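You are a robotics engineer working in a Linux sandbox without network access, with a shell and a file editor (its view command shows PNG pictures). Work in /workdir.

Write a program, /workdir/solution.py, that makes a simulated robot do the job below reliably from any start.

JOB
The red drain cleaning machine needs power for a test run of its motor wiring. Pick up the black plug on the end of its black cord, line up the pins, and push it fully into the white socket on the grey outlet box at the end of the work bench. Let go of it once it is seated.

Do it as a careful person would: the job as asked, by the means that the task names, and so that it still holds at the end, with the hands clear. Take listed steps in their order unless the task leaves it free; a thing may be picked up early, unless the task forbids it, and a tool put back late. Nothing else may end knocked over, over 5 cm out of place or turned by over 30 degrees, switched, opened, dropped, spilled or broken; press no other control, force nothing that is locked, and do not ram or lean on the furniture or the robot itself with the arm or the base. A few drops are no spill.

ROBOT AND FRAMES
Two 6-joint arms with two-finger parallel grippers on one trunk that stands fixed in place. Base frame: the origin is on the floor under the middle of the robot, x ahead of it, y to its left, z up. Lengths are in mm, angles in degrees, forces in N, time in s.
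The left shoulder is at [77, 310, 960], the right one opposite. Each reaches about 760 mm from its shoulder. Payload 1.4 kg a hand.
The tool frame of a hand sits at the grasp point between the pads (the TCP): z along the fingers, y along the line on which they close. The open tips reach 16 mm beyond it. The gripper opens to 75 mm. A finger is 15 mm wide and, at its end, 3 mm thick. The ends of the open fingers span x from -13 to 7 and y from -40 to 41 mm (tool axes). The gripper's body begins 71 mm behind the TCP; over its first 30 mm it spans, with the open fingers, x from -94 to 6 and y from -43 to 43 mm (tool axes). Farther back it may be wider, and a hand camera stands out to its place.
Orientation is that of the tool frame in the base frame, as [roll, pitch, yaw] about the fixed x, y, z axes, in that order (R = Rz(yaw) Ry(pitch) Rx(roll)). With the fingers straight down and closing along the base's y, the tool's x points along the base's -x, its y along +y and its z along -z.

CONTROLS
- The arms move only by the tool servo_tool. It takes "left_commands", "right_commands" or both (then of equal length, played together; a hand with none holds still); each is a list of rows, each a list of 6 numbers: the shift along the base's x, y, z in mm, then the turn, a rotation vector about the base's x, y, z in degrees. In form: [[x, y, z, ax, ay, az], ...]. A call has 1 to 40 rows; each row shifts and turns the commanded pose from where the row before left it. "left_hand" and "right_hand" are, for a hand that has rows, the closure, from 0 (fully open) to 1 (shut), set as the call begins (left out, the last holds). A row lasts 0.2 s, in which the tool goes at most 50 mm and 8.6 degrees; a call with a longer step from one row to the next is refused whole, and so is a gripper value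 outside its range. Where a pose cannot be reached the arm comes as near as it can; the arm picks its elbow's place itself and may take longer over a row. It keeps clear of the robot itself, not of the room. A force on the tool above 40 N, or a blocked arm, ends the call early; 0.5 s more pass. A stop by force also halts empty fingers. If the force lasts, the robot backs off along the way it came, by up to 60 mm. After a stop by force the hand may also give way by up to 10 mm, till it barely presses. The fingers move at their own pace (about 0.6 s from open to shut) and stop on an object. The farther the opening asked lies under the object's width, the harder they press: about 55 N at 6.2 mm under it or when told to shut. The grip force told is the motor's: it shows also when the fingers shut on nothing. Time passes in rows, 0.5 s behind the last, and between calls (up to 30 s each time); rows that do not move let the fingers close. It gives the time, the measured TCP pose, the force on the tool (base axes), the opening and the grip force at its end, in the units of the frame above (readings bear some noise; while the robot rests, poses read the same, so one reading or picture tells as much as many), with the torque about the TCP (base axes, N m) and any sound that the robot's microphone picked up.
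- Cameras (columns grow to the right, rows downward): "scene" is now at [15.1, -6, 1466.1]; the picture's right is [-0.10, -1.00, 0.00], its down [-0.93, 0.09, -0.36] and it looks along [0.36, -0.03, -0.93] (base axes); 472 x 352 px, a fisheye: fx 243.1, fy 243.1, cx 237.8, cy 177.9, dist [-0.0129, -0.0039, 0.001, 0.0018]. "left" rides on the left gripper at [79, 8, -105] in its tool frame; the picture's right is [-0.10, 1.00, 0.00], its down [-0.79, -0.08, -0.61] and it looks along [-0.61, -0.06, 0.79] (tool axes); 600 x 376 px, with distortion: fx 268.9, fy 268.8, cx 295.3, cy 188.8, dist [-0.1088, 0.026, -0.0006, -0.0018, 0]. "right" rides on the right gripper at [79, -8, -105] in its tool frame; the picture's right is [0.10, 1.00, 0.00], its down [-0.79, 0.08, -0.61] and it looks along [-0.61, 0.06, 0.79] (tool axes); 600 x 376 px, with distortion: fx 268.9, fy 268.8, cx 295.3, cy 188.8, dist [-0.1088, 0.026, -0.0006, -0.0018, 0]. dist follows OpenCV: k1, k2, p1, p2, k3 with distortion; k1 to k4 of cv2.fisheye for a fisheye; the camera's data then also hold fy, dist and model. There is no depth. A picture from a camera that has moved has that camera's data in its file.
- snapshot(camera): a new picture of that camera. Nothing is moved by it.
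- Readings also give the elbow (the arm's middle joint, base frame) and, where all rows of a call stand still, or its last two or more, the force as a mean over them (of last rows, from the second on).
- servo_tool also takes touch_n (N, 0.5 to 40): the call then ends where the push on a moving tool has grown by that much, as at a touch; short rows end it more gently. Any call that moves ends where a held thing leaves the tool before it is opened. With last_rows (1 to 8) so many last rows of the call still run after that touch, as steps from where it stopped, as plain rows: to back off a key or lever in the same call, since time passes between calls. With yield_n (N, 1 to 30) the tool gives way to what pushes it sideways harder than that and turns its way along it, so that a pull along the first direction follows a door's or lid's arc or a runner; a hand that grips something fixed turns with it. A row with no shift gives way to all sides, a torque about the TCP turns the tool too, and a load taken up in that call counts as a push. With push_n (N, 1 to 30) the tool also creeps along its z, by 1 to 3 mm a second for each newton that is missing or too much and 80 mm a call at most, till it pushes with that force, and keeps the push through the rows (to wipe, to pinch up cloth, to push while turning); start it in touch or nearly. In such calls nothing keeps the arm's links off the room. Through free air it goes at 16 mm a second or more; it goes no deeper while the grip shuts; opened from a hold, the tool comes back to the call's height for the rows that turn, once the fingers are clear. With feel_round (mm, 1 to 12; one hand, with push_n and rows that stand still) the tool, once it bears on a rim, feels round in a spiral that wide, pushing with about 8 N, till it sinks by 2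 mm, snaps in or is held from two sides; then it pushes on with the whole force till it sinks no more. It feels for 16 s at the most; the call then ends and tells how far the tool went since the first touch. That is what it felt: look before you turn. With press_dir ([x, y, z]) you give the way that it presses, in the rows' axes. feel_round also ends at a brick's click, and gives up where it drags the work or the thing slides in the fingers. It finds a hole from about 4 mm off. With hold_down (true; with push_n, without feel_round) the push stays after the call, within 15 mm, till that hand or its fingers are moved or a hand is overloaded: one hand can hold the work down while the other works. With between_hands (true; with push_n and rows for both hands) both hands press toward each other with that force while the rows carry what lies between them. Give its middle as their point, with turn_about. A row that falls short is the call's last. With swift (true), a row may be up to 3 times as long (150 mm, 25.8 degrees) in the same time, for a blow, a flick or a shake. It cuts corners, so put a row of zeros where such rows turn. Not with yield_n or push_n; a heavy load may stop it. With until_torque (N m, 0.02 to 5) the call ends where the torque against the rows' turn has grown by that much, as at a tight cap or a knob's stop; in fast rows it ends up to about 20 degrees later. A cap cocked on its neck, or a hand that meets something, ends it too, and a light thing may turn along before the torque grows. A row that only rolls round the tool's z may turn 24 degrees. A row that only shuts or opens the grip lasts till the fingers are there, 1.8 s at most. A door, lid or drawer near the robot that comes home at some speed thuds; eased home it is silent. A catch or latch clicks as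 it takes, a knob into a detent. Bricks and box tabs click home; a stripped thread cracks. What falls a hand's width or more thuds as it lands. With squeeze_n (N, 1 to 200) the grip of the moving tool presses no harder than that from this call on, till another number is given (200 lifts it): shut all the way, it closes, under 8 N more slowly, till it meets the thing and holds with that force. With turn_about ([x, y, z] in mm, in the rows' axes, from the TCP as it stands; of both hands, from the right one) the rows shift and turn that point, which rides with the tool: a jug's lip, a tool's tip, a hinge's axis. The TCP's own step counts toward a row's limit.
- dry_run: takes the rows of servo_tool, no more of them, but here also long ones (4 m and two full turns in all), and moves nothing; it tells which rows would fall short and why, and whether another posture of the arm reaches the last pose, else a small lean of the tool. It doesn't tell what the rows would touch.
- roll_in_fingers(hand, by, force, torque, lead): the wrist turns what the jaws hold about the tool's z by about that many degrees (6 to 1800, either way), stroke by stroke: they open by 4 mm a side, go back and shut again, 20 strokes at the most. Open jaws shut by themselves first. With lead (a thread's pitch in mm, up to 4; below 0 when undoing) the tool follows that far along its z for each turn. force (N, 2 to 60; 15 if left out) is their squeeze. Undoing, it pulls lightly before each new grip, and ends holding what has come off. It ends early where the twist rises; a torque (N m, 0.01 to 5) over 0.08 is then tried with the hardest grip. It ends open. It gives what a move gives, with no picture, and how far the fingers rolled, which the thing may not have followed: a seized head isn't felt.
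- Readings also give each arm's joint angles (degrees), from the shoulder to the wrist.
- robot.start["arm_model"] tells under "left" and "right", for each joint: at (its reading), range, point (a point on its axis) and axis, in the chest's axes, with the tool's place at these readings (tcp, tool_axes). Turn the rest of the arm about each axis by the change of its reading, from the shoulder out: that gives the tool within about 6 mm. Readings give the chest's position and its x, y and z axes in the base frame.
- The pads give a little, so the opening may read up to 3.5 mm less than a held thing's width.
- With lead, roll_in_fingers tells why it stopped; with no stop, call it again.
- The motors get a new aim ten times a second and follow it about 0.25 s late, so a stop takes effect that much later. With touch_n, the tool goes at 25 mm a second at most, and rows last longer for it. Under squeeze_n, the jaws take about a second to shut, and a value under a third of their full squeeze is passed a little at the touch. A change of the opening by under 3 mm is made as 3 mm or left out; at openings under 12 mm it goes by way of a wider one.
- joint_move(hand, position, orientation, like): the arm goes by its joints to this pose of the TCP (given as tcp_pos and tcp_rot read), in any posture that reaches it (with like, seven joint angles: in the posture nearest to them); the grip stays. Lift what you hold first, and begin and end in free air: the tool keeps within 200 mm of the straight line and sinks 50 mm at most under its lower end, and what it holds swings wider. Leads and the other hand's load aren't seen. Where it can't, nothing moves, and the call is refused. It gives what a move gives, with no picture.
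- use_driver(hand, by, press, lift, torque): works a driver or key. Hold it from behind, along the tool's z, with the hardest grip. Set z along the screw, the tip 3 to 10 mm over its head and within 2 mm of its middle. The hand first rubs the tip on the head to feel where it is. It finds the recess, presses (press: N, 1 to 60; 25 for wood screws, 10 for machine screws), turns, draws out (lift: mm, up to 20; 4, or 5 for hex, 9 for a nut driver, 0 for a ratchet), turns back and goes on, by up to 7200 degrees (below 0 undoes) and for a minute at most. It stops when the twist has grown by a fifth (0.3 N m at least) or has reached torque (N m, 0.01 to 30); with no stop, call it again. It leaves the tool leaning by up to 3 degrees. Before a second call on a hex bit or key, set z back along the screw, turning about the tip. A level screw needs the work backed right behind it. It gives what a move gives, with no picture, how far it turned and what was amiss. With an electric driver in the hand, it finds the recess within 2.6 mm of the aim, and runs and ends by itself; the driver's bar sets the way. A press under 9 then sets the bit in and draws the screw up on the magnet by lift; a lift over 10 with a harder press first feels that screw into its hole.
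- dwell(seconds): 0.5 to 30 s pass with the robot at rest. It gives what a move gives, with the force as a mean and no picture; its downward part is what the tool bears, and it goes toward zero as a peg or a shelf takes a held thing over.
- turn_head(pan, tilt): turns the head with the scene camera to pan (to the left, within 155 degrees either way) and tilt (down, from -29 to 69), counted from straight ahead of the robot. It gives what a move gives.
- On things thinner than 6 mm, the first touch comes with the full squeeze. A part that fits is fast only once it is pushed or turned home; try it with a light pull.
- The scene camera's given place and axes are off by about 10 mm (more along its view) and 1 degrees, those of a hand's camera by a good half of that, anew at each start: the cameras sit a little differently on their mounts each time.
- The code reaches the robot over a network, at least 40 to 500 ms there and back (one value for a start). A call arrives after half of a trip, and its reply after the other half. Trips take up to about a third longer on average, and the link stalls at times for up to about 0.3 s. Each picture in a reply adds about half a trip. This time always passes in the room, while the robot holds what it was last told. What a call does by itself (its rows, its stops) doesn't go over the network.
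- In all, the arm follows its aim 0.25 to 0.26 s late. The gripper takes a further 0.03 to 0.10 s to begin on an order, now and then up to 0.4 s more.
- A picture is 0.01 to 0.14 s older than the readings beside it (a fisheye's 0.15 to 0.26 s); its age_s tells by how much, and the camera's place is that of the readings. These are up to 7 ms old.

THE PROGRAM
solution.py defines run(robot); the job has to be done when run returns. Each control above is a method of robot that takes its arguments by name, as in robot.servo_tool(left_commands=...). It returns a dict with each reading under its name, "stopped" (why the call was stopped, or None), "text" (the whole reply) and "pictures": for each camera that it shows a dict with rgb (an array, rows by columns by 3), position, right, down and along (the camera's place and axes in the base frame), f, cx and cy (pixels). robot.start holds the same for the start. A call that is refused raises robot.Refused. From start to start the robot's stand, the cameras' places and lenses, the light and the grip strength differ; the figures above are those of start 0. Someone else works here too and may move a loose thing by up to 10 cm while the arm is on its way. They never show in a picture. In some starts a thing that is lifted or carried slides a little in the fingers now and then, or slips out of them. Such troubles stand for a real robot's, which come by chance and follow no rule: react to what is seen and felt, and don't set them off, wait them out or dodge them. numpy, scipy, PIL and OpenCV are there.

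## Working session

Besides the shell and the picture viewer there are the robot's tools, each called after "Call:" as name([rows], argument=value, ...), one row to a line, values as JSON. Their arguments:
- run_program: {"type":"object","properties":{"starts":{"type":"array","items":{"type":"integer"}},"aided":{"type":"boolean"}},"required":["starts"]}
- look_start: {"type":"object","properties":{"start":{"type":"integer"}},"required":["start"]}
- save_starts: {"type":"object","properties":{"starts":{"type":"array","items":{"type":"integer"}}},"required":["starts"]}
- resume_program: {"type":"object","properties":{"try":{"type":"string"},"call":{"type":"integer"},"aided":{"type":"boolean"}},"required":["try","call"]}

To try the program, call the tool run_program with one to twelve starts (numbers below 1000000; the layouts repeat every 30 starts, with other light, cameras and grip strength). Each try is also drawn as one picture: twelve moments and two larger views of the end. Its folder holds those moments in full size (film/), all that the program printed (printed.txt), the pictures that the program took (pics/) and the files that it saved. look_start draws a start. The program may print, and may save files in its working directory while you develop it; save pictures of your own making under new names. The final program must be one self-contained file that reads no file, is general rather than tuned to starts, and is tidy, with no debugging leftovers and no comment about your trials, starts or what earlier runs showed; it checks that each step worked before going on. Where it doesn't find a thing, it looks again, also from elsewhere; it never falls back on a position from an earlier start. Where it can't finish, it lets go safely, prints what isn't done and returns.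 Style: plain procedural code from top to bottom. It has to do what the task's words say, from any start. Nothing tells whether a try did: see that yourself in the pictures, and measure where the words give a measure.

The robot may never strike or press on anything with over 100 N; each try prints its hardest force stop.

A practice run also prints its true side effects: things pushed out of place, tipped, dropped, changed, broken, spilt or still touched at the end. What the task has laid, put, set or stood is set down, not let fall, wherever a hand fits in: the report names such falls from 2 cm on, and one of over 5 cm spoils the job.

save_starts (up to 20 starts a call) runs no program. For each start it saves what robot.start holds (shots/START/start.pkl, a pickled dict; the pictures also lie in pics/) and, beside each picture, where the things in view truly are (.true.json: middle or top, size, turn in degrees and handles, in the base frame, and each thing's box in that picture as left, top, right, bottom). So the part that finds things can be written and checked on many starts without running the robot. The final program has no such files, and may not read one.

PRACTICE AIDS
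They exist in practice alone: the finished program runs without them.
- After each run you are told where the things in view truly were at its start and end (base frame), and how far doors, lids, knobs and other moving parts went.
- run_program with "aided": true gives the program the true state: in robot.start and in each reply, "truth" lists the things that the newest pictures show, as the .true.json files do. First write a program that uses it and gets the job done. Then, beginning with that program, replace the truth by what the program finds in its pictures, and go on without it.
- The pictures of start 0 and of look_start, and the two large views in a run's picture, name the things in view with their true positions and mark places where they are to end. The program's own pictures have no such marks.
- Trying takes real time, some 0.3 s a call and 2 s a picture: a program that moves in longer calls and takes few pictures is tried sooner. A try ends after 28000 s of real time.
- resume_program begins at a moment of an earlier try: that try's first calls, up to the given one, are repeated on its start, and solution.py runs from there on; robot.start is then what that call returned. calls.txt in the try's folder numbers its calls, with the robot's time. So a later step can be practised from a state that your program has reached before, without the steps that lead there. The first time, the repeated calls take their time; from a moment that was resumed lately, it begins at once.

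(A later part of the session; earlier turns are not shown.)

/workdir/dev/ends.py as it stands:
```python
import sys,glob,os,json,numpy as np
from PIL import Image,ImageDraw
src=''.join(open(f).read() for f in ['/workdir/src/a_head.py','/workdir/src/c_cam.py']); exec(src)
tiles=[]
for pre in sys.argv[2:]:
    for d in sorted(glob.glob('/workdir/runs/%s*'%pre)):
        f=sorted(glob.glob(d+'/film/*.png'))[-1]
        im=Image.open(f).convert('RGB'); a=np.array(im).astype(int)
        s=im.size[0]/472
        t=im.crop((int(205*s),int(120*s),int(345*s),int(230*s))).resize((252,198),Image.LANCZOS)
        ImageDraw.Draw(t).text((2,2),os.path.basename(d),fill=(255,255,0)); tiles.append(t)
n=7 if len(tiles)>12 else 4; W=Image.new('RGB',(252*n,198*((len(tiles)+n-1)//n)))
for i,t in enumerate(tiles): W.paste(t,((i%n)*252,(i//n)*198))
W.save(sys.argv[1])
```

Call:
run_program(starts=[300,301,302,303,304,305,306,307,308,309,310,311])

```text
start 300: the program ran to its end; ended at 119 s after 83 calls; force stops 0; side effects: none; picture: runs/054_start300/film.png
truly, at the start (base frame, mm): machine plug middle [641.0, 82.0, 772.0], turned 135.0 degrees; bench outlet middle [585.0, -129.0, 806.0], turned -135.0 degrees; outlet test button middle [605.0, -149.0, 808.0], slid to -0.0 (shut 0.0, open 2.0); outlet reset button middle [616.0, -161.0, 808.0], slid to -0.0 (shut 0.0, open 2.0)
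truly, at the end (base frame, mm): machine plug middle [585.0, -129.0, 834.0], turned -135.0 degrees; bench outlet middle [585.0, -129.0, 806.0], turned -135.0 degrees
truly, parts that move: outlet test button slides from 0 (shut) to 2 (open) mm: -0 at the start, -0 to -0 on the way, -0 at the end; outlet reset button slides from 0 (shut) to 2 (open) mm: -0 at the start, -0 to -0 on the way, -0 at the end; new motor pulley turns from 0 (shut) to 360 (open) degrees: 0 at the start, 0 to 0 on the way, 0 at the end; new motor hose barb turns from 0 (shut) to 3 (open) degrees: -0 at the start, -0 to -0 on the way, -0 at the end; new motor reset button slides from 0 (shut) to 3 (open) mm: -0 at the start, -0 to -0 on the way, -0 at the end; new motor cord locknut turns from 0 (shut) to 3 (open) degrees: 0 at the start, 0 to 0 on the way, 0 at the end
The plug is seated in the socket.

start 301: the program ran to its end; ended at 145 s after 81 calls; force stops 0; side effects: none; picture: runs/054_start301/film.png
truly, at the start (base frame, mm): machine plug middle [535.0, 118.0, 772.0], turned 135.0 degrees; bench outlet middle [479.0, -94.0, 806.0], turned -135.0 degrees; outlet test button middle [499.0, -114.0, 808.0], slid to -0.0 (shut 0.0, open 2.0); outlet reset button middle [510.0, -125.0, 808.0], slid to -0.0 (shut 0.0, open 2.0); new motor pulley middle [679.0, -190.0, 835.0], turned to 0.0 degrees (shut 0.0, open 360.0); new motor box cover middle [695.0, -17.0, 862.0], turned -135.0 degrees
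truly, at the end (base frame, mm): machine plug middle [479.0, -94.0, 834.0], turned -135.0 degrees; bench outlet middle [479.0, -94.0, 806.0], turned -135.0 degrees; outlet reset button middle [510.0, -125.0, 808.0], slid to -0.0 (shut 0.0, open 2.0); outlet test button middle [499.0, -114.0, 808.0], slid to -0.0 (shut 0.0, open 2.0); steel parts dish middle [686.0, 312.0, 777.0], turned -134.0 degrees
truly, parts that move: outlet test button slides from 0 (shut) to 2 (open) mm: -0 at the start, -0 to -0 on the way, -0 at the end; outlet reset button slides from 0 (shut) to 2 (open) mm: -0 at the start, -0 to -0 on the way, -0 at the end; new motor pulley turns from 0 (shut) to 360 (open) degrees: 0 at the start, 0 to 0 on the way, 0 at the end; new motor hose barb turns from 0 (shut) to 3 (open) degrees: -0 at the start, -0 to -0 on the way, -0 at the end; new motor reset button slides from 0 (shut) to 3 (open) mm: -0 at the start, -0 to -0 on the way, -0 at the end; new motor direction switch turns from -24 (shut) to 24 (open) degrees: -0 at the start, -0 to -0 on the way, -0 at the end; new motor cord locknut turns from 0 (shut) to 3 (open) degrees: 0 at the start, 0 to 0 on the way, 0 at the end
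The plug is seated in the socket.

start 302: the program ran to its end; ended at 115 s after 74 calls; force stops 0; side effects: none; picture: runs/054_start302/film.png
truly, at the start (base frame, mm): machine plug middle [570.0, 82.0, 772.0], turned 135.0 degrees; bench outlet middle [514.0, -129.0, 806.0], turned -135.0 degrees; outlet test button middle [534.0, -149.0, 808.0], slid to -0.0 (shut 0.0, open 2.0); outlet reset button middle [545.0, -160.0, 808.0], slid to -0.0 (shut 0.0, open 2.0)
truly, at the end (base frame, mm): machine plug middle [514.0, -129.0, 834.0], turned -132.0 degrees; bench outlet middle [514.0, -129.0, 806.0], turned -135.0 degrees; outlet reset button middle [545.0, -160.0, 808.0], slid to -0.0 (shut 0.0, open 2.0); outlet test button middle [534.0, -149.0, 808.0], slid to -0.0 (shut 0.0, open 2.0)
truly, parts that move: outlet test button slides from 0 (shut) to 2 (open) mm: -0 at the start, -0 to -0 on the way, -0 at the end; outlet reset button slides from 0 (shut) to 2 (open) mm: -0 at the start, -0 to -0 on the way, -0 at the end; new motor pulley turns from 0 (shut) to 360 (open) degrees: 0 at the start, 0 to 0 on the way, 0 at the end; new motor hose barb turns from 0 (shut) to 3 (open) degrees: -0 at the start, -0 to -0 on the way, -0 at the end; new motor reset button slides from 0 (shut) to 3 (open) mm: -0 at the start, -0 to -0 on the way, -0 at the end; new motor direction switch turns from -24 (shut) to 24 (open) degrees: -0 at the start, -0 to -0 on the way, -0 at the end; new motor cord locknut turns from 0 (shut) to 3 (open) degrees: 0 at the start, 0 to 0 on the way, 0 at the end
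The plug is seated in the socket.

start 303: the program ran to its end; ended at 114 s after 80 calls; force stops 0; side effects: none; picture: runs/054_start303/film.png
truly, at the start (base frame, mm): machine plug middle [605.0, 118.0, 772.0], turned 135.0 degrees; bench outlet middle [549.0, -94.0, 806.0], turned -135.0 degrees; outlet test button middle [569.0, -114.0, 808.0], slid to -0.0 (shut 0.0, open 2.0); outlet reset button middle [581.0, -125.0, 808.0], slid to -0.0 (shut 0.0, open 2.0)
truly, at the end (base frame, mm): machine plug middle [549.0, -94.0, 834.0], turned -135.0 degrees; bench outlet middle [549.0, -94.0, 806.0], turned -135.0 degrees
truly, parts that move: outlet test button slides from 0 (shut) to 2 (open) mm: -0 at the start, -0 to -0 on the way, -0 at the end; outlet reset button slides from 0 (shut) to 2 (open) mm: -0 at the start, -0 to -0 on the way, -0 at the end; new motor pulley turns from 0 (shut) to 360 (open) degrees: 0 at the start, 0 to 0 on the way, 0 at the end; new motor hose barb turns from 0 (shut) to 3 (open) degrees: -0 at the start, -0 to -0 on the way, -0 at the end; new motor reset button slides from 0 (shut) to 3 (open) mm: -0 at the start, -0 to -0 on the way, -0 at the end; new motor direction switch turns from -24 (shut) to 24 (open) degrees: -0 at the start, -0 to -0 on the way, -0 at the end; new motor cord locknut turns from 0 (shut) to 3 (open) degrees: 0 at the start, 0 to 0 on the way, 0 at the end
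The plug is seated in the socket.

start 304: the program ran to its end; ended at 121 s after 84 calls; force stops 0; side effects: none; picture: runs/054_start304/film.png
truly, at the start (base frame, mm): machine plug middle [641.0, 82.0, 772.0], turned 135.0 degrees; bench outlet middle [585.0, -129.0, 806.0], turned -135.0 degrees; outlet test button middle [605.0, -149.0, 808.0], slid to -0.0 (shut 0.0, open 2.0); outlet reset button middle [616.0, -160.0, 808.0], slid to -0.0 (shut 0.0, open 2.0)
truly, at the end (base frame, mm): machine plug middle [585.0, -129.0, 834.0], turned -133.0 degrees; bench outlet middle [585.0, -129.0, 806.0], turned -135.0 degrees; outlet test button middle [605.0, -149.0, 808.0], slid to -0.0 (shut 0.0, open 2.0); outlet reset button middle [616.0, -160.0, 808.0], slid to -0.0 (shut 0.0, open 2.0)
truly, parts that move: outlet test button slides from 0 (shut) to 2 (open) mm: -0 at the start, -0 to -0 on the way, -0 at the end; outlet reset button slides from 0 (shut) to 2 (open) mm: -0 at the start, -0 to -0 on the way, -0 at the end; new motor pulley turns from 0 (shut) to 360 (open) degrees: 0 at the start, 0 to 0 on the way, 0 at the end; new motor hose barb turns from 0 (shut) to 3 (open) degrees: -0 at the start, -0 to -0 on the way, -0 at the end; new motor reset button slides from 0 (shut) to 3 (open) mm: -0 at the start, -0 to -0 on the way, -0 at the end; new motor cord locknut turns from 0 (shut) to 3 (open) degrees: 0 at the start, 0 to 0 on the way, 0 at the end; new motor direction switch turns from -24 (shut) to 24 (open) degrees: -0 at the start, -0 to -0 on the way, -0 at the end
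The plug is seated in the socket.

start 305: the program ran to its end; ended at 123 s after 77 calls; force stops 0; side effects: none; picture: runs/054_start305/film.png
truly, at the start (base frame, mm): machine plug middle [535.0, 118.0, 772.0], turned 135.0 degrees; bench outlet middle [479.0, -94.0, 806.0], turned -135.0 degrees; outlet test button middle [499.0, -114.0, 808.0], slid to -0.0 (shut 0.0, open 2.0); outlet reset button middle [510.0, -125.0, 808.0], slid to -0.0 (shut 0.0, open 2.0)
truly, at the end (base frame, mm): machine plug middle [479.0, -94.0, 834.0], turned -133.0 degrees; bench outlet middle [479.0, -94.0, 806.0], turned -135.0 degrees; outlet reset button middle [510.0, -125.0, 808.0], slid to -0.0 (shut 0.0, open 2.0); outlet test button middle [499.0, -114.0, 808.0], slid to -0.0 (shut 0.0, open 2.0); steel parts dish middle [686.0, 311.0, 777.0], turned -135.0 degrees
truly, parts that move: outlet test button slides from 0 (shut) to 2 (open) mm: -0 at the start, -0 to -0 on the way, -0 at the end; outlet reset button slides from 0 (shut) to 2 (open) mm: -0 at the start, -0 to -0 on the way, -0 at the end; new motor pulley turns from 0 (shut) to 360 (open) degrees: 0 at the start, 0 to 0 on the way, 0 at the end; new motor hose barb turns from 0 (shut) to 3 (open) degrees: -0 at the start, -0 to -0 on the way, -0 at the end; new motor direction switch turns from -24 (shut) to 24 (open) degrees: -0 at the start, -0 to -0 on the way, -0 at the end; new motor reset button slides from 0 (shut) to 3 (open) mm: -0 at the start, -0 to -0 on the way, -0 at the end; new motor cord locknut turns from 0 (shut) to 3 (open) degrees: 0 at the start, 0 to 0 on the way, 0 at the end
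The plug is seated in the socket.

start 306: the program ran to its end; ended at 112 s after 75 calls; force stops 0; side effects: none; picture: runs/054_start306/film.png
truly, at the start (base frame, mm): machine plug middle [570.0, 82.0, 772.0], turned 135.0 degrees; bench outlet middle [514.0, -129.0, 806.0], turned -135.0 degrees; outlet test button middle [534.0, -149.0, 808.0], slid to -0.0 (shut 0.0, open 2.0); outlet reset button middle [545.0, -160.0, 808.0], slid to -0.0 (shut 0.0, open 2.0)
truly, at the end (base frame, mm): machine plug middle [514.0, -129.0, 834.0], turned -135.0 degrees; bench outlet middle [514.0, -129.0, 806.0], turned -135.0 degrees; outlet reset button middle [545.0, -160.0, 808.0], slid to -0.0 (shut 0.0, open 2.0); outlet test button middle [534.0, -149.0, 808.0], slid to -0.0 (shut 0.0, open 2.0)
truly, parts that move: outlet test button slides from 0 (shut) to 2 (open) mm: -0 at the start, -0 to -0 on the way, -0 at the end; outlet reset button slides from 0 (shut) to 2 (open) mm: -0 at the start, -0 to -0 on the way, -0 at the end; new motor pulley turns from 0 (shut) to 360 (open) degrees: 0 at the start, 0 to 0 on the way, 0 at the end; new motor hose barb turns from 0 (shut) to 3 (open) degrees: -0 at the start, -0 to -0 on the way, -0 at the end; new motor direction switch turns from -24 (shut) to 24 (open) degrees: -0 at the start, -0 to -0 on the way, -0 at the end; new motor reset button slides from 0 (shut) to 3 (open) mm: -0 at the start, -0 to -0 on the way, -0 at the end; new motor cord locknut turns from 0 (shut) to 3 (open) degrees: 0 at the start, 0 to 0 on the way, 0 at the end
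The plug is seated in the socket.

start 307: the program ran to its end; ended at 122 s after 74 calls; force stops 0; side effects: none; picture: runs/054_start307/film.png
truly, at the start (base frame, mm): machine plug middle [605.0, 117.0, 772.0], turned 135.0 degrees; bench outlet middle [549.0, -94.0, 806.0], turned -135.0 degrees; outlet test button middle [569.0, -114.0, 808.0], slid to -0.0 (shut 0.0, open 2.0); outlet reset button middle [581.0, -125.0, 808.0], slid to -0.0 (shut 0.0, open 2.0)
truly, at the end (base frame, mm): machine plug middle [549.0, -94.0, 834.0], turned -136.0 degrees; bench outlet middle [549.0, -94.0, 806.0], turned -135.0 degrees
truly, parts that move: outlet test button slides from 0 (shut) to 2 (open) mm: -0 at the start, -0 to -0 on the way, -0 at the end; outlet reset button slides from 0 (shut) to 2 (open) mm: -0 at the start, -0 to -0 on the way, -0 at the end; new motor pulley turns from 0 (shut) to 360 (open) degrees: 0 at the start, 0 to 0 on the way, 0 at the end; new motor direction switch turns from -24 (shut) to 24 (open) degrees: -0 at the start, -0 to -0 on the way, -0 at the end; new motor reset button slides from 0 (shut) to 3 (open) mm: -0 at the start, -0 to -0 on the way, -0 at the end; new motor cord locknut turns from 0 (shut) to 3 (open) degrees: 0 at the start, 0 to 0 on the way, 0 at the end; new motor hose barb turns from 0 (shut) to 3 (open) degrees: -0 at the start, -0 to -0 on the way, -0 at the end
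The plug is seated in the socket.

start 308: the program ran to its end; ended at 113 s after 81 calls; force stops 0; side effects: none; picture: runs/054_start308/film.png
truly, at the start (base frame, mm): machine plug middle [641.0, 82.0, 772.0], turned 135.0 degrees; bench outlet middle [585.0, -129.0, 806.0], turned -135.0 degrees; outlet test button middle [605.0, -149.0, 808.0], slid to -0.0 (shut 0.0, open 2.0); outlet reset button middle [616.0, -160.0, 808.0], slid to -0.0 (shut 0.0, open 2.0)
truly, at the end (base frame, mm): machine plug middle [585.0, -129.0, 834.0], turned -135.0 degrees; bench outlet middle [585.0, -129.0, 806.0], turned -135.0 degrees
truly, parts that move: outlet test button slides from 0 (shut) to 2 (open) mm: -0 at the start, -0 to -0 on the way, -0 at the end; outlet reset button slides from 0 (shut) to 2 (open) mm: -0 at the start, -0 to -0 on the way, -0 at the end; new motor pulley turns from 0 (shut) to 360 (open) degrees: 0 at the start, 0 to 0 on the way, 0 at the end; new motor hose barb turns from 0 (shut) to 3 (open) degrees: -0 at the start, -0 to -0 on the way, -0 at the end; new motor reset button slides from 0 (shut) to 3 (open) mm: -0 at the start, -0 to -0 on the way, -0 at the end; new motor direction switch turns from -24 (shut) to 24 (open) degrees: -0 at the start, -0 to -0 on the way, -0 at the end; new motor cord locknut turns from 0 (shut) to 3 (open) degrees: 0 at the start, 0 to 0 on the way, 0 at the end
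The plug is seated in the socket.

start 309: the program ran to its end; ended at 114 s after 72 calls; force stops 0; side effects: none; picture: runs/054_start309/film.png
truly, at the start (base frame, mm): machine plug middle [535.0, 117.0, 772.0], turned 135.0 degrees; bench outlet middle [479.0, -94.0, 806.0], turned -135.0 degrees; outlet test button middle [499.0, -114.0, 808.0], slid to -0.0 (shut 0.0, open 2.0); outlet reset button middle [510.0, -125.0, 808.0], slid to -0.0 (shut 0.0, open 2.0); new motor box cover middle [695.0, -17.0, 862.0], turned -135.0 degrees
truly, at the end (base frame, mm): machine plug middle [479.0, -94.0, 834.0], turned -135.0 degrees; bench outlet middle [479.0, -94.0, 806.0], turned -135.0 degrees; outlet test button middle [499.0, -114.0, 808.0], slid to -0.0 (shut 0.0, open 2.0); steel parts dish middle [685.0, 311.0, 777.0], turned -136.0 degrees
truly, parts that move: outlet test button slides from 0 (shut) to 2 (open) mm: -0 at the start, -0 to -0 on the way, -0 at the end; outlet reset button slides from 0 (shut) to 2 (open) mm: -0 at the start, -0 to -0 on the way, -0 at the end; new motor pulley turns from 0 (shut) to 360 (open) degrees: 0 at the start, 0 to 0 on the way, 0 at the end; new motor hose barb turns from 0 (shut) to 3 (open) degrees: -0 at the start, -0 to -0 on the way, -0 at the end; new motor reset button slides from 0 (shut) to 3 (open) mm: -0 at the start, -0 to -0 on the way, -0 at the end; new motor direction switch turns from -24 (shut) to 24 (open) degrees: -0 at the start, -0 to -0 on the way, -0 at the end; new motor cord locknut turns from 0 (shut) to 3 (open) degrees: 0 at the start, 0 to 0 on the way, 0 at the end
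The plug is seated in the socket.

start 310: the program ran to its end; ended at 113 s after 79 calls; force stops 0; side effects: none; picture: runs/054_start310/film.png
truly, at the start (base frame, mm): machine plug middle [570.0, 82.0, 772.0], turned 135.0 degrees; bench outlet middle [514.0, -129.0, 806.0], turned -135.0 degrees; outlet test button middle [534.0, -149.0, 808.0], slid to -0.0 (shut 0.0, open 2.0); outlet reset button middle [545.0, -161.0, 808.0], slid to -0.0 (shut 0.0, open 2.0); new motor box cover middle [730.0, -52.0, 862.0], turned -135.0 degrees
truly, at the end (base frame, mm): machine plug middle [514.0, -129.0, 834.0], turned -135.0 degrees; bench outlet middle [514.0, -129.0, 806.0], turned -135.0 degrees; outlet reset button middle [545.0, -161.0, 808.0], slid to -0.0 (shut 0.0, open 2.0); outlet test button middle [534.0, -149.0, 808.0], slid to -0.0 (shut 0.0, open 2.0)
truly, parts that move: outlet test button slides from 0 (shut) to 2 (open) mm: -0 at the start, -0 to -0 on the way, -0 at the end; outlet reset button slides from 0 (shut) to 2 (open) mm: -0 at the start, -0 to -0 on the way, -0 at the end; new motor pulley turns from 0 (shut) to 360 (open) degrees: 0 at the start, 0 to 0 on the way, 0 at the end; new motor hose barb turns from 0 (shut) to 3 (open) degrees: -0 at the start, -0 to -0 on the way, -0 at the end; new motor reset button slides from 0 (shut) to 3 (open) mm: -0 at the start, -0 to -0 on the way, -0 at the end; new motor direction switch turns from -24 (shut) to 24 (open) degrees: -0 at the start, -0 to -0 on the way, -0 at the end; new motor cord locknut turns from 0 (shut) to 3 (open) degrees: 0 at the start, 0 to 0 on the way, 0 at the end
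The plug is seated in the socket.

start 311: the program ran to its end; ended at 130 s after 75 calls; force stops 0; side effects: none; picture: runs/054_start311/film.png
truly, at the start (base frame, mm): machine plug middle [605.0, 118.0, 772.0], turned 135.0 degrees; bench outlet middle [549.0, -94.0, 806.0], turned -135.0 degrees; outlet test button middle [569.0, -114.0, 808.0], slid to -0.0 (shut 0.0, open 2.0); outlet reset button middle [581.0, -125.0, 808.0], slid to -0.0 (shut 0.0, open 2.0)
truly, at the end (base frame, mm): machine plug middle [549.0, -94.0, 834.0], turned -133.0 degrees; bench outlet middle [549.0, -94.0, 806.0], turned -135.0 degrees
truly, parts that move: outlet test button slides from 0 (shut) to 2 (open) mm: -0 at the start, -0 to -0 on the way, -0 at the end; outlet reset button slides from 0 (shut) to 2 (open) mm: -0 at the start, -0 to -0 on the way, -0 at the end; new motor pulley turns from 0 (shut) to 360 (open) degrees: 0 at the start, 0 to 0 on the way, 0 at the end; new motor hose barb turns from 0 (shut) to 3 (open) degrees: -0 at the start, -0 to -0 on the way, -0 at the end; new motor reset button slides from 0 (shut) to 3 (open) mm: -0 at the start, -0 to -0 on the way, -0 at the end; new motor direction switch turns from -24 (shut) to 24 (open) degrees: -0 at the start, -0 to -0 on the way, -0 at the end; new motor cord locknut turns from 0 (shut) to 3 (open) degrees: 0 at the start, 0 to 0 on the way, 0 at the end
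The plug is seated in the socket.
```

```bash
cd /workdir; cp solution.py dev/old/final_054.py; rm -rf dev/old/src_054; cp -r src dev/old/src_054; python3 dev/ends.py pics/ends.png 054
```

```text
(no output)
```

View /workdir/pics/ends.png

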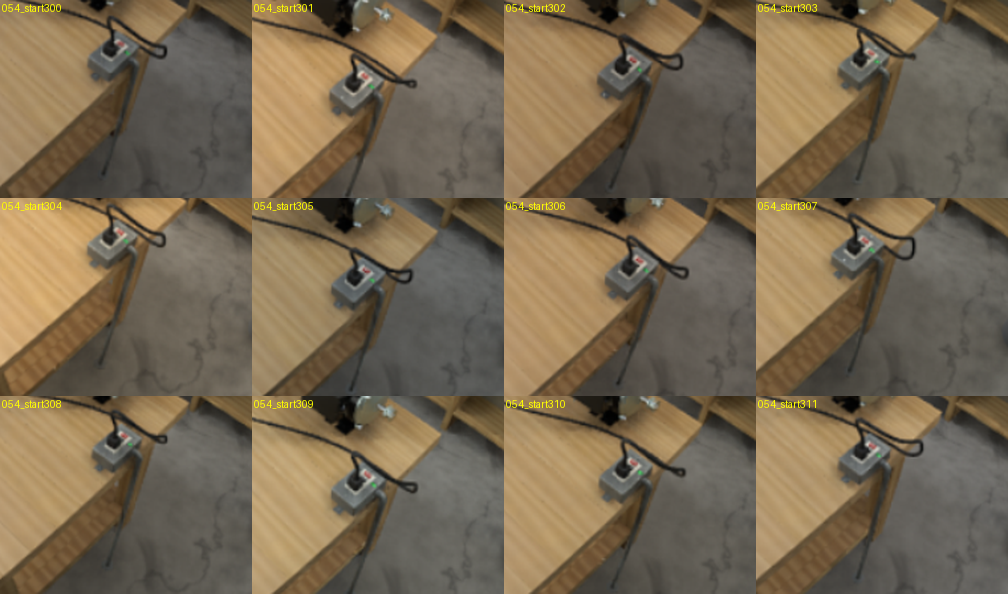

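View /workdir/runs/054_start304/film.png

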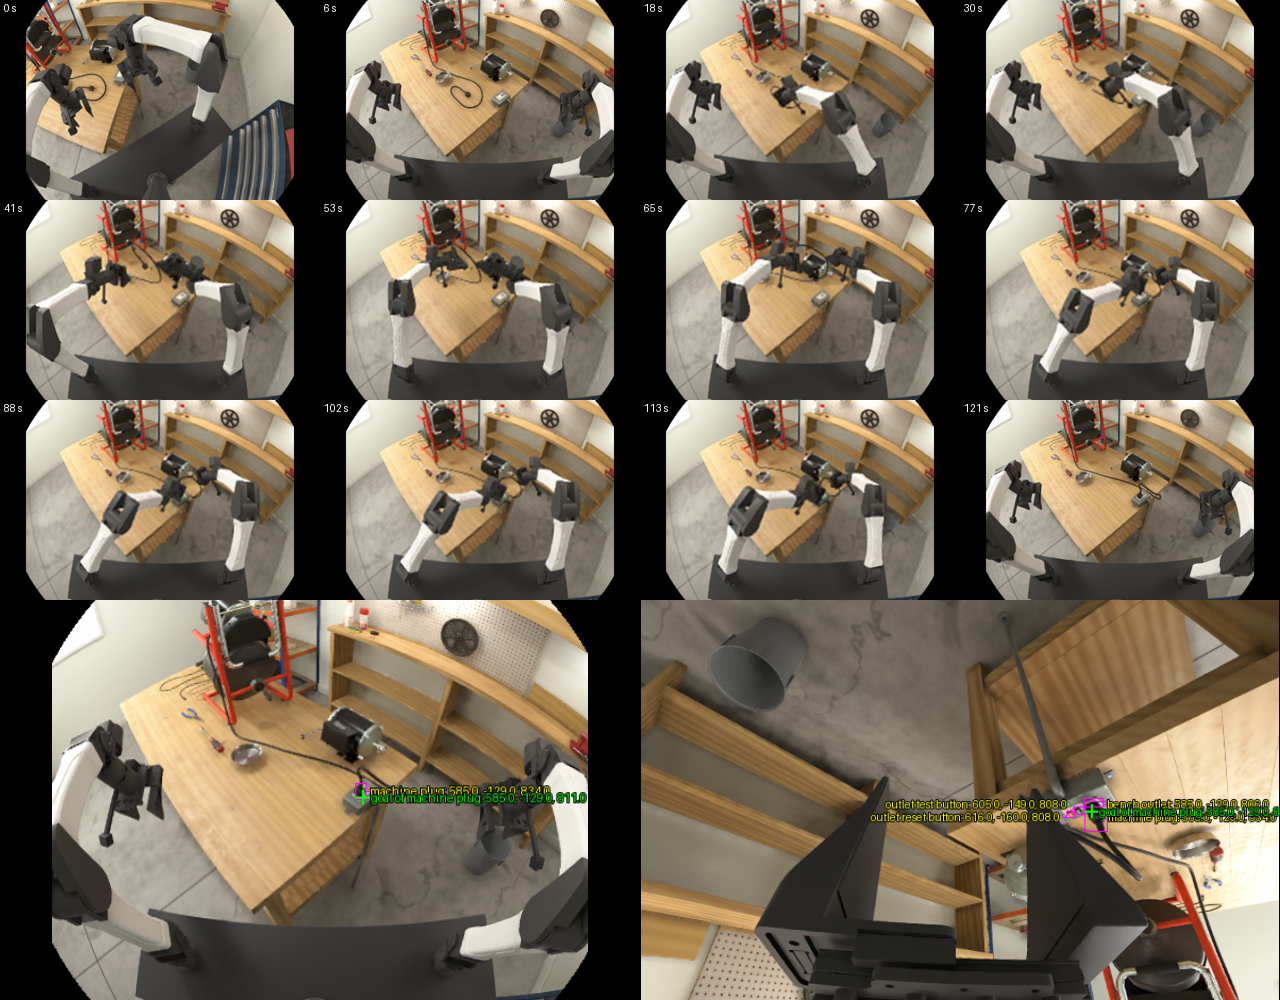

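Call:
run_program(starts=[1312,2313,3314,4315,5316,6317,7318,8319,9320,10321,11322,12323])

```text
start 1312: the program ran to its end; ended at 111 s after 75 calls; force stops 0; side effects: none; picture: runs/055_start1312/film.png
truly, at the start (base frame, mm): machine plug middle [605.0, 117.0, 772.0], turned 135.0 degrees; bench outlet middle [549.0, -94.0, 806.0], turned -135.0 degrees; outlet test button middle [569.0, -114.0, 808.0], slid to -0.0 (shut 0.0, open 2.0); outlet reset button middle [581.0, -125.0, 808.0], slid to -0.0 (shut 0.0, open 2.0)
truly, at the end (base frame, mm): machine plug middle [549.0, -94.0, 834.0], turned -136.0 degrees; bench outlet middle [549.0, -94.0, 806.0], turned -135.0 degrees
truly, parts that move: outlet test button slides from 0 (shut) to 2 (open) mm: -0 at the start, -0 to -0 on the way, -0 at the end; outlet reset button slides from 0 (shut) to 2 (open) mm: -0 at the start, -0 to -0 on the way, -0 at the end; new motor pulley turns from 0 (shut) to 360 (open) degrees: 0 at the start, 0 to 0 on the way, 0 at the end; new motor hose barb turns from 0 (shut) to 3 (open) degrees: -0 at the start, -0 to -0 on the way, -0 at the end; new motor reset button slides from 0 (shut) to 3 (open) mm: -0 at the start, -0 to -0 on the way, -0 at the end; new motor direction switch turns from -24 (shut) to 24 (open) degrees: -0 at the start, -0 to -0 on the way, -0 at the end; new motor cord locknut turns from 0 (shut) to 3 (open) degrees: 0 at the start, 0 to 0 on the way, 0 at the end
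The plug is seated in the socket.

start 2313: the program ran to its end; ended at 111 s after 72 calls; force stops 0; side effects: none; picture: runs/055_start2313/film.png
truly, at the start (base frame, mm): machine plug middle [605.0, 118.0, 772.0], turned 135.0 degrees; bench outlet middle [549.0, -94.0, 806.0], turned -135.0 degrees; outlet test button middle [569.0, -114.0, 808.0], slid to -0.0 (shut 0.0, open 2.0); outlet reset button middle [581.0, -125.0, 808.0], slid to -0.0 (shut 0.0, open 2.0)
truly, at the end (base frame, mm): machine plug middle [549.0, -94.0, 834.0], turned -135.0 degrees; bench outlet middle [549.0, -94.0, 806.0], turned -135.0 degrees; outlet reset button middle [581.0, -125.0, 808.0], slid to -0.0 (shut 0.0, open 2.0); outlet test button middle [569.0, -114.0, 808.0], slid to -0.0 (shut 0.0, open 2.0)
truly, parts that move: outlet test button slides from 0 (shut) to 2 (open) mm: -0 at the start, -0 to -0 on the way, -0 at the end; outlet reset button slides from 0 (shut) to 2 (open) mm: -0 at the start, -0 to -0 on the way, -0 at the end; new motor pulley turns from 0 (shut) to 360 (open) degrees: 0 at the start, 0 to 0 on the way, 0 at the end; new motor hose barb turns from 0 (shut) to 3 (open) degrees: -0 at the start, -0 to -0 on the way, -0 at the end; new motor direction switch turns from -24 (shut) to 24 (open) degrees: -0 at the start, -0 to -0 on the way, -0 at the end; new motor reset button slides from 0 (shut) to 3 (open) mm: -0 at the start, -0 to -0 on the way, -0 at the end; new motor cord locknut turns from 0 (shut) to 3 (open) degrees: 0 at the start, 0 to 0 on the way, 0 at the end
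The plug is seated in the socket.

start 3314: the program ran to its end; ended at 137 s after 78 calls; force stops 0; side effects: none; picture: runs/055_start3314/film.png
truly, at the start (base frame, mm): machine plug middle [570.0, 82.0, 772.0], turned 135.0 degrees; bench outlet middle [514.0, -129.0, 806.0], turned -135.0 degrees; outlet test button middle [534.0, -149.0, 808.0], slid to -0.0 (shut 0.0, open 2.0); outlet reset button middle [545.0, -161.0, 808.0], slid to -0.0 (shut 0.0, open 2.0)
truly, at the end (base frame, mm): machine plug middle [514.0, -129.0, 834.0], turned -136.0 degrees; bench outlet middle [514.0, -129.0, 806.0], turned -135.0 degrees; outlet test button middle [534.0, -149.0, 808.0], slid to -0.0 (shut 0.0, open 2.0); outlet reset button middle [545.0, -161.0, 808.0], slid to -0.0 (shut 0.0, open 2.0)
truly, parts that move: outlet test button slides from 0 (shut) to 2 (open) mm: -0 at the start, -0 to -0 on the way, -0 at the end; outlet reset button slides from 0 (shut) to 2 (open) mm: -0 at the start, -0 to -0 on the way, -0 at the end; new motor pulley turns from 0 (shut) to 360 (open) degrees: 0 at the start, 0 to 0 on the way, 0 at the end; new motor hose barb turns from 0 (shut) to 3 (open) degrees: -0 at the start, -0 to -0 on the way, -0 at the end; new motor reset button slides from 0 (shut) to 3 (open) mm: -0 at the start, -0 to -0 on the way, -0 at the end; new motor direction switch turns from -24 (shut) to 24 (open) degrees: -0 at the start, -0 to -0 on the way, -0 at the end; new motor cord locknut turns from 0 (shut) to 3 (open) degrees: 0 at the start, 0 to 0 on the way, 0 at the end
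The plug is seated in the socket.

start 4315: the program ran to its end; ended at 138 s after 77 calls; force stops 0; side effects: none; picture: runs/055_start4315/film.png
truly, at the start (base frame, mm): machine plug middle [605.0, 118.0, 772.0], turned 135.0 degrees; bench outlet middle [549.0, -94.0, 806.0], turned -135.0 degrees; outlet test button middle [569.0, -114.0, 808.0], slid to -0.0 (shut 0.0, open 2.0); outlet reset button middle [581.0, -125.0, 808.0], slid to -0.0 (shut 0.0, open 2.0)
truly, at the end (base frame, mm): machine plug middle [549.0, -94.0, 834.0], turned -133.0 degrees; bench outlet middle [549.0, -94.0, 806.0], turned -135.0 degrees; outlet reset button middle [581.0, -125.0, 808.0], slid to -0.0 (shut 0.0, open 2.0); outlet test button middle [569.0, -114.0, 808.0], slid to -0.0 (shut 0.0, open 2.0)
truly, parts that move: outlet test button slides from 0 (shut) to 2 (open) mm: -0 at the start, -0 to -0 on the way, -0 at the end; outlet reset button slides from 0 (shut) to 2 (open) mm: -0 at the start, -0 to -0 on the way, -0 at the end; new motor pulley turns from 0 (shut) to 360 (open) degrees: 0 at the start, 0 to 0 on the way, 0 at the end; new motor hose barb turns from 0 (shut) to 3 (open) degrees: -0 at the start, -0 to -0 on the way, -0 at the end; new motor direction switch turns from -24 (shut) to 24 (open) degrees: -0 at the start, -0 to -0 on the way, -0 at the end; new motor reset button slides from 0 (shut) to 3 (open) mm: -0 at the start, -0 to -0 on the way, -0 at the end; new motor cord locknut turns from 0 (shut) to 3 (open) degrees: 0 at the start, 0 to 0 on the way, 0 at the end
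The plug is seated in the socket.

start 5316: the program ran to its end; ended at 130 s after 78 calls; force stops 0; side effects: none; picture: runs/055_start5316/film.png
truly, at the start (base frame, mm): machine plug middle [570.0, 82.0, 772.0], turned 135.0 degrees; bench outlet middle [514.0, -129.0, 806.0], turned -135.0 degrees; outlet test button middle [534.0, -149.0, 808.0], slid to -0.0 (shut 0.0, open 2.0); outlet reset button middle [545.0, -160.0, 808.0], slid to -0.0 (shut 0.0, open 2.0)
truly, at the end (base frame, mm): machine plug middle [514.0, -129.0, 834.0], turned -136.0 degrees; bench outlet middle [514.0, -129.0, 806.0], turned -135.0 degrees; outlet reset button middle [545.0, -160.0, 808.0], slid to -0.0 (shut 0.0, open 2.0); outlet test button middle [534.0, -149.0, 808.0], slid to -0.0 (shut 0.0, open 2.0)
truly, parts that move: outlet test button slides from 0 (shut) to 2 (open) mm: -0 at the start, -0 to -0 on the way, -0 at the end; outlet reset button slides from 0 (shut) to 2 (open) mm: -0 at the start, -0 to -0 on the way, -0 at the end; new motor pulley turns from 0 (shut) to 360 (open) degrees: 0 at the start, 0 to 0 on the way, 0 at the end; new motor hose barb turns from 0 (shut) to 3 (open) degrees: -0 at the start, -0 to -0 on the way, -0 at the end; new motor direction switch turns from -24 (shut) to 24 (open) degrees: -0 at the start, -0 to -0 on the way, -0 at the end; new motor reset button slides from 0 (shut) to 3 (open) mm: -0 at the start, -0 to -0 on the way, -0 at the end; new motor cord locknut turns from 0 (shut) to 3 (open) degrees: 0 at the start, 0 to 0 on the way, 0 at the end
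The plug is seated in the socket.

start 6317: the program ran to its end; ended at 120 s after 78 calls; force stops 0; side effects: none; picture: runs/055_start6317/film.png
truly, at the start (base frame, mm): machine plug middle [570.0, 82.0, 772.0], turned 135.0 degrees; bench outlet middle [514.0, -129.0, 806.0], turned -135.0 degrees; outlet test button middle [534.0, -149.0, 808.0], slid to -0.0 (shut 0.0, open 2.0); outlet reset button middle [545.0, -160.0, 808.0], slid to -0.0 (shut 0.0, open 2.0); new motor pulley middle [715.0, -226.0, 835.0], turned to 0.0 degrees (shut 0.0, open 360.0); new motor box cover middle [730.0, -52.0, 862.0], turned -135.0 degrees
truly, at the end (base frame, mm): machine plug middle [514.0, -129.0, 834.0], turned -134.0 degrees; bench outlet middle [514.0, -129.0, 806.0], turned -135.0 degrees; outlet reset button middle [545.0, -160.0, 808.0], slid to -0.0 (shut 0.0, open 2.0); outlet test button middle [534.0, -149.0, 808.0], slid to -0.0 (shut 0.0, open 2.0)
truly, parts that move: outlet test button slides from 0 (shut) to 2 (open) mm: -0 at the start, -0 to -0 on the way, -0 at the end; outlet reset button slides from 0 (shut) to 2 (open) mm: -0 at the start, -0 to -0 on the way, -0 at the end; new motor pulley turns from 0 (shut) to 360 (open) degrees: 0 at the start, 0 to 0 on the way, 0 at the end; new motor hose barb turns from 0 (shut) to 3 (open) degrees: -0 at the start, -0 to -0 on the way, -0 at the end; new motor reset button slides from 0 (shut) to 3 (open) mm: -0 at the start, -0 to -0 on the way, -0 at the end; new motor direction switch turns from -24 (shut) to 24 (open) degrees: -0 at the start, -0 to -0 on the way, -0 at the end; new motor cord locknut turns from 0 (shut) to 3 (open) degrees: 0 at the start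, 0 to 0 on the way, 0 at the end
The plug is seated in the socket.

start 7318: the program ran to its end; ended at 146 s after 112 calls; force stops 0; side effects: none; picture: runs/055_start7318/film.png
truly, at the start (base frame, mm): machine plug middle [605.0, 117.0, 772.0], turned 135.0 degrees; bench outlet middle [549.0, -94.0, 806.0], turned -135.0 degrees; outlet test button middle [569.0, -114.0, 808.0], slid to -0.0 (shut 0.0, open 2.0); outlet reset button middle [581.0, -125.0, 808.0], slid to -0.0 (shut 0.0, open 2.0)
truly, at the end (base frame, mm): machine plug middle [549.0, -94.0, 834.0], turned -133.0 degrees; bench outlet middle [549.0, -94.0, 806.0], turned -135.0 degrees; outlet reset button middle [581.0, -125.0, 808.0], slid to -0.0 (shut 0.0, open 2.0); outlet test button middle [569.0, -114.0, 808.0], slid to -0.0 (shut 0.0, open 2.0)
truly, parts that move: outlet test button slides from 0 (shut) to 2 (open) mm: -0 at the start, -0 to -0 on the way, -0 at the end; outlet reset button slides from 0 (shut) to 2 (open) mm: -0 at the start, -0 to -0 on the way, -0 at the end; new motor pulley turns from 0 (shut) to 360 (open) degrees: 0 at the start, 0 to 0 on the way, 0 at the end; new motor hose barb turns from 0 (shut) to 3 (open) degrees: -0 at the start, -0 to -0 on the way, -0 at the end; new motor direction switch turns from -24 (shut) to 24 (open) degrees: -0 at the start, -0 to -0 on the way, -0 at the end; new motor reset button slides from 0 (shut) to 3 (open) mm: -0 at the start, -0 to -0 on the way, -0 at the end; new motor cord locknut turns from 0 (shut) to 3 (open) degrees: 0 at the start, 0 to 0 on the way, 0 at the end
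The plug is seated in the socket.

start 8319: the program ran to its end; ended at 119 s after 79 calls; force stops 0; side effects: none; picture: runs/055_start8319/film.png
truly, at the start (base frame, mm): machine plug middle [535.0, 117.0, 772.0], turned 135.0 degrees; bench outlet middle [479.0, -94.0, 806.0], turned -135.0 degrees; outlet test button middle [499.0, -114.0, 808.0], slid to -0.0 (shut 0.0, open 2.0); outlet reset button middle [510.0, -125.0, 808.0], slid to -0.0 (shut 0.0, open 2.0); new motor cord locknut middle [674.0, -71.0, 859.0], turned to 0.0 degrees (shut 0.0, open 3.0); new motor pulley middle [679.0, -191.0, 835.0], turned to 0.0 degrees (shut 0.0, open 360.0); new motor box cover middle [695.0, -17.0, 862.0], turned -135.0 degrees; new motor direction switch middle [724.0, -38.0, 909.0], turned to -0.0 degrees (shut -24.0, open 24.0)
truly, at the end (base frame, mm): machine plug middle [479.0, -94.0, 834.0], turned -133.0 degrees; bench outlet middle [479.0, -94.0, 806.0], turned -135.0 degrees; outlet reset button middle [510.0, -125.0, 808.0], slid to -0.0 (shut 0.0, open 2.0); outlet test button middle [499.0, -114.0, 808.0], slid to -0.0 (shut 0.0, open 2.0); steel parts dish middle [686.0, 311.0, 777.0], turned -135.0 degrees
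truly, parts that move: outlet test button slides from 0 (shut) to 2 (open) mm: -0 at the start, -0 to -0 on the way, -0 at the end; outlet reset button slides from 0 (shut) to 2 (open) mm: -0 at the start, -0 to -0 on the way, -0 at the end; new motor cord locknut turns from 0 (shut) to 3 (open) degrees: 0 at the start, 0 to 0 on the way, 0 at the end; new motor pulley turns from 0 (shut) to 360 (open) degrees: 0 at the start, 0 to 0 on the way, 0 at the end; new motor direction switch turns from -24 (shut) to 24 (open) degrees: -0 at the start, -0 to -0 on the way, -0 at the end; new motor hose barb turns from 0 (shut) to 3 (open) degrees: -0 at the start, -0 to -0 on the way, -0 at the end; new motor reset button slides from 0 (shut) to 3 (open) mm: -0 at the start, -0 to -0 on the way, -0 at the end
The plug is seated in the socket.

start 9320: the program ran to its end; ended at 135 s after 75 calls; force stops 0; side effects: none; picture: runs/055_start9320/film.png
truly, at the start (base frame, mm): machine plug middle [605.0, 118.0, 772.0], turned 135.0 degrees; bench outlet middle [549.0, -94.0, 806.0], turned -135.0 degrees; outlet test button middle [569.0, -114.0, 808.0], slid to -0.0 (shut 0.0, open 2.0); outlet reset button middle [581.0, -125.0, 808.0], slid to -0.0 (shut 0.0, open 2.0)
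truly, at the end (base frame, mm): machine plug middle [549.0, -94.0, 834.0], turned -133.0 degrees; bench outlet middle [549.0, -94.0, 806.0], turned -135.0 degrees; outlet reset button middle [581.0, -125.0, 808.0], slid to -0.0 (shut 0.0, open 2.0); outlet test button middle [569.0, -114.0, 808.0], slid to -0.0 (shut 0.0, open 2.0)
truly, parts that move: outlet test button slides from 0 (shut) to 2 (open) mm: -0 at the start, -0 to -0 on the way, -0 at the end; outlet reset button slides from 0 (shut) to 2 (open) mm: -0 at the start, -0 to -0 on the way, -0 at the end; new motor pulley turns from 0 (shut) to 360 (open) degrees: 0 at the start, 0 to 0 on the way, 0 at the end; new motor hose barb turns from 0 (shut) to 3 (open) degrees: -0 at the start, -0 to -0 on the way, -0 at the end; new motor reset button slides from 0 (shut) to 3 (open) mm: -0 at the start, -0 to -0 on the way, -0 at the end; new motor direction switch turns from -24 (shut) to 24 (open) degrees: -0 at the start, -0 to -0 on the way, -0 at the end; new motor cord locknut turns from 0 (shut) to 3 (open) degrees: 0 at the start, 0 to 0 on the way, 0 at the end
The plug is seated in the socket.

start 10321: the program ran to its end; ended at 114 s after 75 calls; force stops 0; side effects: none; picture: runs/055_start10321/film.png
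truly, at the start (base frame, mm): machine plug middle [535.0, 118.0, 772.0], turned 135.0 degrees; bench outlet middle [479.0, -94.0, 806.0], turned -135.0 degrees; outlet test button middle [499.0, -114.0, 808.0], slid to -0.0 (shut 0.0, open 2.0); outlet reset button middle [510.0, -125.0, 808.0], slid to -0.0 (shut 0.0, open 2.0)
truly, at the end (base frame, mm): machine plug middle [479.0, -94.0, 834.0], turned -136.0 degrees; bench outlet middle [479.0, -94.0, 806.0], turned -135.0 degrees; outlet reset button middle [510.0, -125.0, 808.0], slid to -0.0 (shut 0.0, open 2.0); outlet test button middle [499.0, -114.0, 808.0], slid to -0.0 (shut 0.0, open 2.0); steel parts dish middle [686.0, 312.0, 777.0], turned -135.0 degrees
truly, parts that move: outlet test button slides from 0 (shut) to 2 (open) mm: -0 at the start, -0 to -0 on the way, -0 at the end; outlet reset button slides from 0 (shut) to 2 (open) mm: -0 at the start, -0 to -0 on the way, -0 at the end; new motor pulley turns from 0 (shut) to 360 (open) degrees: 0 at the start, 0 to 0 on the way, 0 at the end; new motor hose barb turns from 0 (shut) to 3 (open) degrees: -0 at the start, -0 to -0 on the way, -0 at the end; new motor reset button slides from 0 (shut) to 3 (open) mm: -0 at the start, -0 to -0 on the way, -0 at the end; new motor direction switch turns from -24 (shut) to 24 (open) degrees: -0 at the start, -0 to -0 on the way, -0 at the end; new motor cord locknut turns from 0 (shut) to 3 (open) degrees: 0 at the start, 0 to 0 on the way, 0 at the end
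The plug is seated in the socket.

start 11322: the program ran to its end; ended at 115 s after 78 calls; force stops 0; side effects: none; picture: runs/055_start11322/film.png
truly, at the start (base frame, mm): machine plug middle [641.0, 82.0, 772.0], turned 135.0 degrees; bench outlet middle [585.0, -129.0, 806.0], turned -135.0 degrees; outlet test button middle [605.0, -149.0, 808.0], slid to -0.0 (shut 0.0, open 2.0); outlet reset button middle [616.0, -160.0, 808.0], slid to -0.0 (shut 0.0, open 2.0)
truly, at the end (base frame, mm): machine plug middle [585.0, -129.0, 834.0], turned -136.0 degrees; bench outlet middle [585.0, -129.0, 806.0], turned -135.0 degrees
truly, parts that move: outlet test button slides from 0 (shut) to 2 (open) mm: -0 at the start, -0 to -0 on the way, -0 at the end; outlet reset button slides from 0 (shut) to 2 (open) mm: -0 at the start, -0 to -0 on the way, -0 at the end; new motor pulley turns from 0 (shut) to 360 (open) degrees: 0 at the start, 0 to 0 on the way, 0 at the end; new motor hose barb turns from 0 (shut) to 3 (open) degrees: -0 at the start, -0 to -0 on the way, -0 at the end; new motor reset button slides from 0 (shut) to 3 (open) mm: -0 at the start, -0 to -0 on the way, -0 at the end; new motor cord locknut turns from 0 (shut) to 3 (open) degrees: 0 at the start, 0 to 0 on the way, 0 at the end; new motor direction switch turns from -24 (shut) to 24 (open) degrees: -0 at the start, -0 to -0 on the way, -0 at the end
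The plug is seated in the socket.

start 12323: the program ran to its end; ended at 110 s after 73 calls; force stops 0; side effects: none; picture: runs/055_start12323/film.png
truly, at the start (base frame, mm): machine plug middle [570.0, 82.0, 772.0], turned 135.0 degrees; bench outlet middle [514.0, -129.0, 806.0], turned -135.0 degrees; outlet test button middle [534.0, -149.0, 808.0], slid to -0.0 (shut 0.0, open 2.0); outlet reset button middle [545.0, -161.0, 808.0], slid to -0.0 (shut 0.0, open 2.0); new motor box cover middle [730.0, -52.0, 862.0], turned -135.0 degrees; new motor pulley middle [715.0, -226.0, 835.0], turned to 0.0 degrees (shut 0.0, open 360.0)
truly, at the end (base frame, mm): machine plug middle [514.0, -129.0, 834.0], turned -136.0 degrees; bench outlet middle [514.0, -129.0, 806.0], turned -135.0 degrees; outlet reset button middle [545.0, -161.0, 808.0], slid to -0.0 (shut 0.0, open 2.0); outlet test button middle [534.0, -149.0, 808.0], slid to -0.0 (shut 0.0, open 2.0)
truly, parts that move: outlet test button slides from 0 (shut) to 2 (open) mm: -0 at the start, -0 to -0 on the way, -0 at the end; outlet reset button slides from 0 (shut) to 2 (open) mm: -0 at the start, -0 to -0 on the way, -0 at the end; new motor pulley turns from 0 (shut) to 360 (open) degrees: 0 at the start, 0 to 0 on the way, 0 at the end; new motor hose barb turns from 0 (shut) to 3 (open) degrees: -0 at the start, -0 to -0 on the way, -0 at the end; new motor direction switch turns from -24 (shut) to 24 (open) degrees: -0 at the start, -0 to -0 on the way, -0 at the end; new motor reset button slides from 0 (shut) to 3 (open) mm: -0 at the start, -0 to -0 on the way, -0 at the end; new motor cord locknut turns from 0 (shut) to 3 (open) degrees: 0 at the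 start, 0 to 0 on the way, 0 at the end
The plug is seated in the socket.
```

```bash
cd /workdir; cut -c1-110 runs/055_start7318/calls.txt | awk '{printf "%s | ", $0; if (NR%2==0) print ""}' | head -70; ls runs/055_start7318/pics | tr '\n' ' '; python3 dev/ends.py pics/ends.png 055
```

```text
1 2.8 s servo_tool | 2 2.9 s snapshot | 
3 3.2 s snapshot | 4 4.4 s servo_tool | 
5 5.7 s turn_head | 6 5.8 s snapshot | 
7 10.7 s servo_tool | 8 12.0 s servo_tool | 
9 12.1 s snapshot | 10 14.1 s servo_tool | 
11 15.0 s servo_tool | 12 15.1 s snapshot | 
13 16.2 s servo_tool | 14 19.4 s servo_tool | 
15 21.2 s servo_tool | 16 24.0 s servo_tool | 
17 27.2 s servo_tool | 18 30.6 s servo_tool | 
19 33.0 s servo_tool | 20 35.5 s servo_tool | 
21 35.6 s snapshot | 22 39.0 s servo_tool | 
23 39.1 s snapshot | 24 41.0 s servo_tool | 
25 42.0 s servo_tool | 26 42.0 s snapshot | 
27 43.7 s servo_tool | 28 44.7 s servo_tool | 
29 45.7 s servo_tool | 30 45.8 s snapshot | 
31 47.3 s servo_tool | 32 48.3 s servo_tool | 
33 49.3 s servo_tool | 34 50.3 s servo_tool | 
35 52.3 s servo_tool | 36 52.4 s snapshot | 
37 55.4 s servo_tool | 38 57.6 s servo_tool | 
39 60.0 s servo_tool | 40 61.6 s servo_tool | 
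41 61.7 s snapshot | 42 64.2 s servo_tool | 
43 65.8 s servo_tool | 44 67.2 s servo_tool | 
45 68.4 s servo_tool | 46 69.4 s servo_tool | 
47 69.5 s snapshot | 48 70.1 s snapshot | 
49 72.2 s servo_tool | 50 73.2 s servo_tool | 
51 74.2 s servo_tool | 52 74.2 s snapshot | 
53 74.8 s snapshot | 54 76.9 s servo_tool | 
55 77.9 s servo_tool | 56 79.1 s servo_tool | 
57 79.2 s snapshot | 58 79.8 s snapshot | 
59 81.3 s servo_tool | 60 82.3 s servo_tool | 
61 83.2 s servo_tool | 62 83.3 s snapshot | 
63 83.9 s snapshot | 64 86.0 s servo_tool | 
65 86.1 s snapshot | 66 86.7 s snapshot | 
67 88.5 s servo_tool | 68 89.7 s servo_tool | 
69 90.7 s servo_tool | 70 91.7 s servo_tool | 
71 91.8 s snapshot | 72 92.4 s snapshot | 
73 94.7 s servo_tool | 74 95.7 s servo_tool | 
75 96.7 s servo_tool | 76 96.8 s snapshot | 
77 97.4 s snapshot | 78 99.5 s servo_tool | 
79 100.7 s servo_tool | 80 101.7 s servo_tool | 
81 101.8 s snapshot | 82 102.3 s snapshot | 
83 104.0 s servo_tool | 84 105.0 s servo_tool | 
85 106.2 s servo_tool | 86 106.2 s snapshot | 
87 106.9 s snapshot | 88 109.3 s servo_tool | 
89 110.3 s servo_tool | 90 111.3 s servo_tool | 
91 111.4 s snapshot | 92 112.9 s servo_tool | 
93 113.9 s servo_tool | 94 114.9 s servo_tool | 
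95 115.0 s snapshot | 96 116.7 s servo_tool | 
97 117.8 s servo_tool | 98 120.5 s servo_tool | 
99 123.5 s servo_tool | 100 125.5 s servo_tool | 
101 127.3 s servo_tool | 102 129.1 s servo_tool | 
103 131.0 s servo_tool | 104 132.4 s servo_tool | 
105 132.5 s snapshot | 106 134.2 s servo_tool | 
107 136.2 s servo_tool | 108 138.0 s servo_tool | 
109 140.4 s servo_tool | 110 141.4 s servo_tool | 
111 141.5 s snapshot | 112 145.6 s servo_tool | 
000_left.json 000_left.png 000_right.json 000_right.png 000_scene.json 000_scene.png 002_left.json 002_left.png 003_right.json 003_right.png 007_scene.json 007_scene.png 011_right.json 011_right.png 014_right.json 014_right.png 026_left.json 026_left.png 029_left.json 029_left.png 032_left.json 032_left.png 037_left.json 037_left.png 044_left.json 044_left.png 051_left.json 051_left.png 058_left.json 058_left.png 059_right.json 059_right.png 064_left.json 064_left.png 065_right.json 065_right.png 070_left.json 070_left.png 071_right.json 071_right.png 075_left.json 075_left.png 076_right.json 076_right.png 079_left.json 079_left.png 080_right.json 080_right.png 086_left.json 086_left.png 087_right.json 087_right.png 091_left.json 091_left.png 093_right.json 093_right.png 097_left.json 097_left.png 098_right.json 098_right.png 103_left.json 103_left.png 104_right.json 104_right.png 109_right.json 109_right.png 113_right.json 113_right.png 126_left.json 126_left.png 133_left.json 133_left.png 
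```

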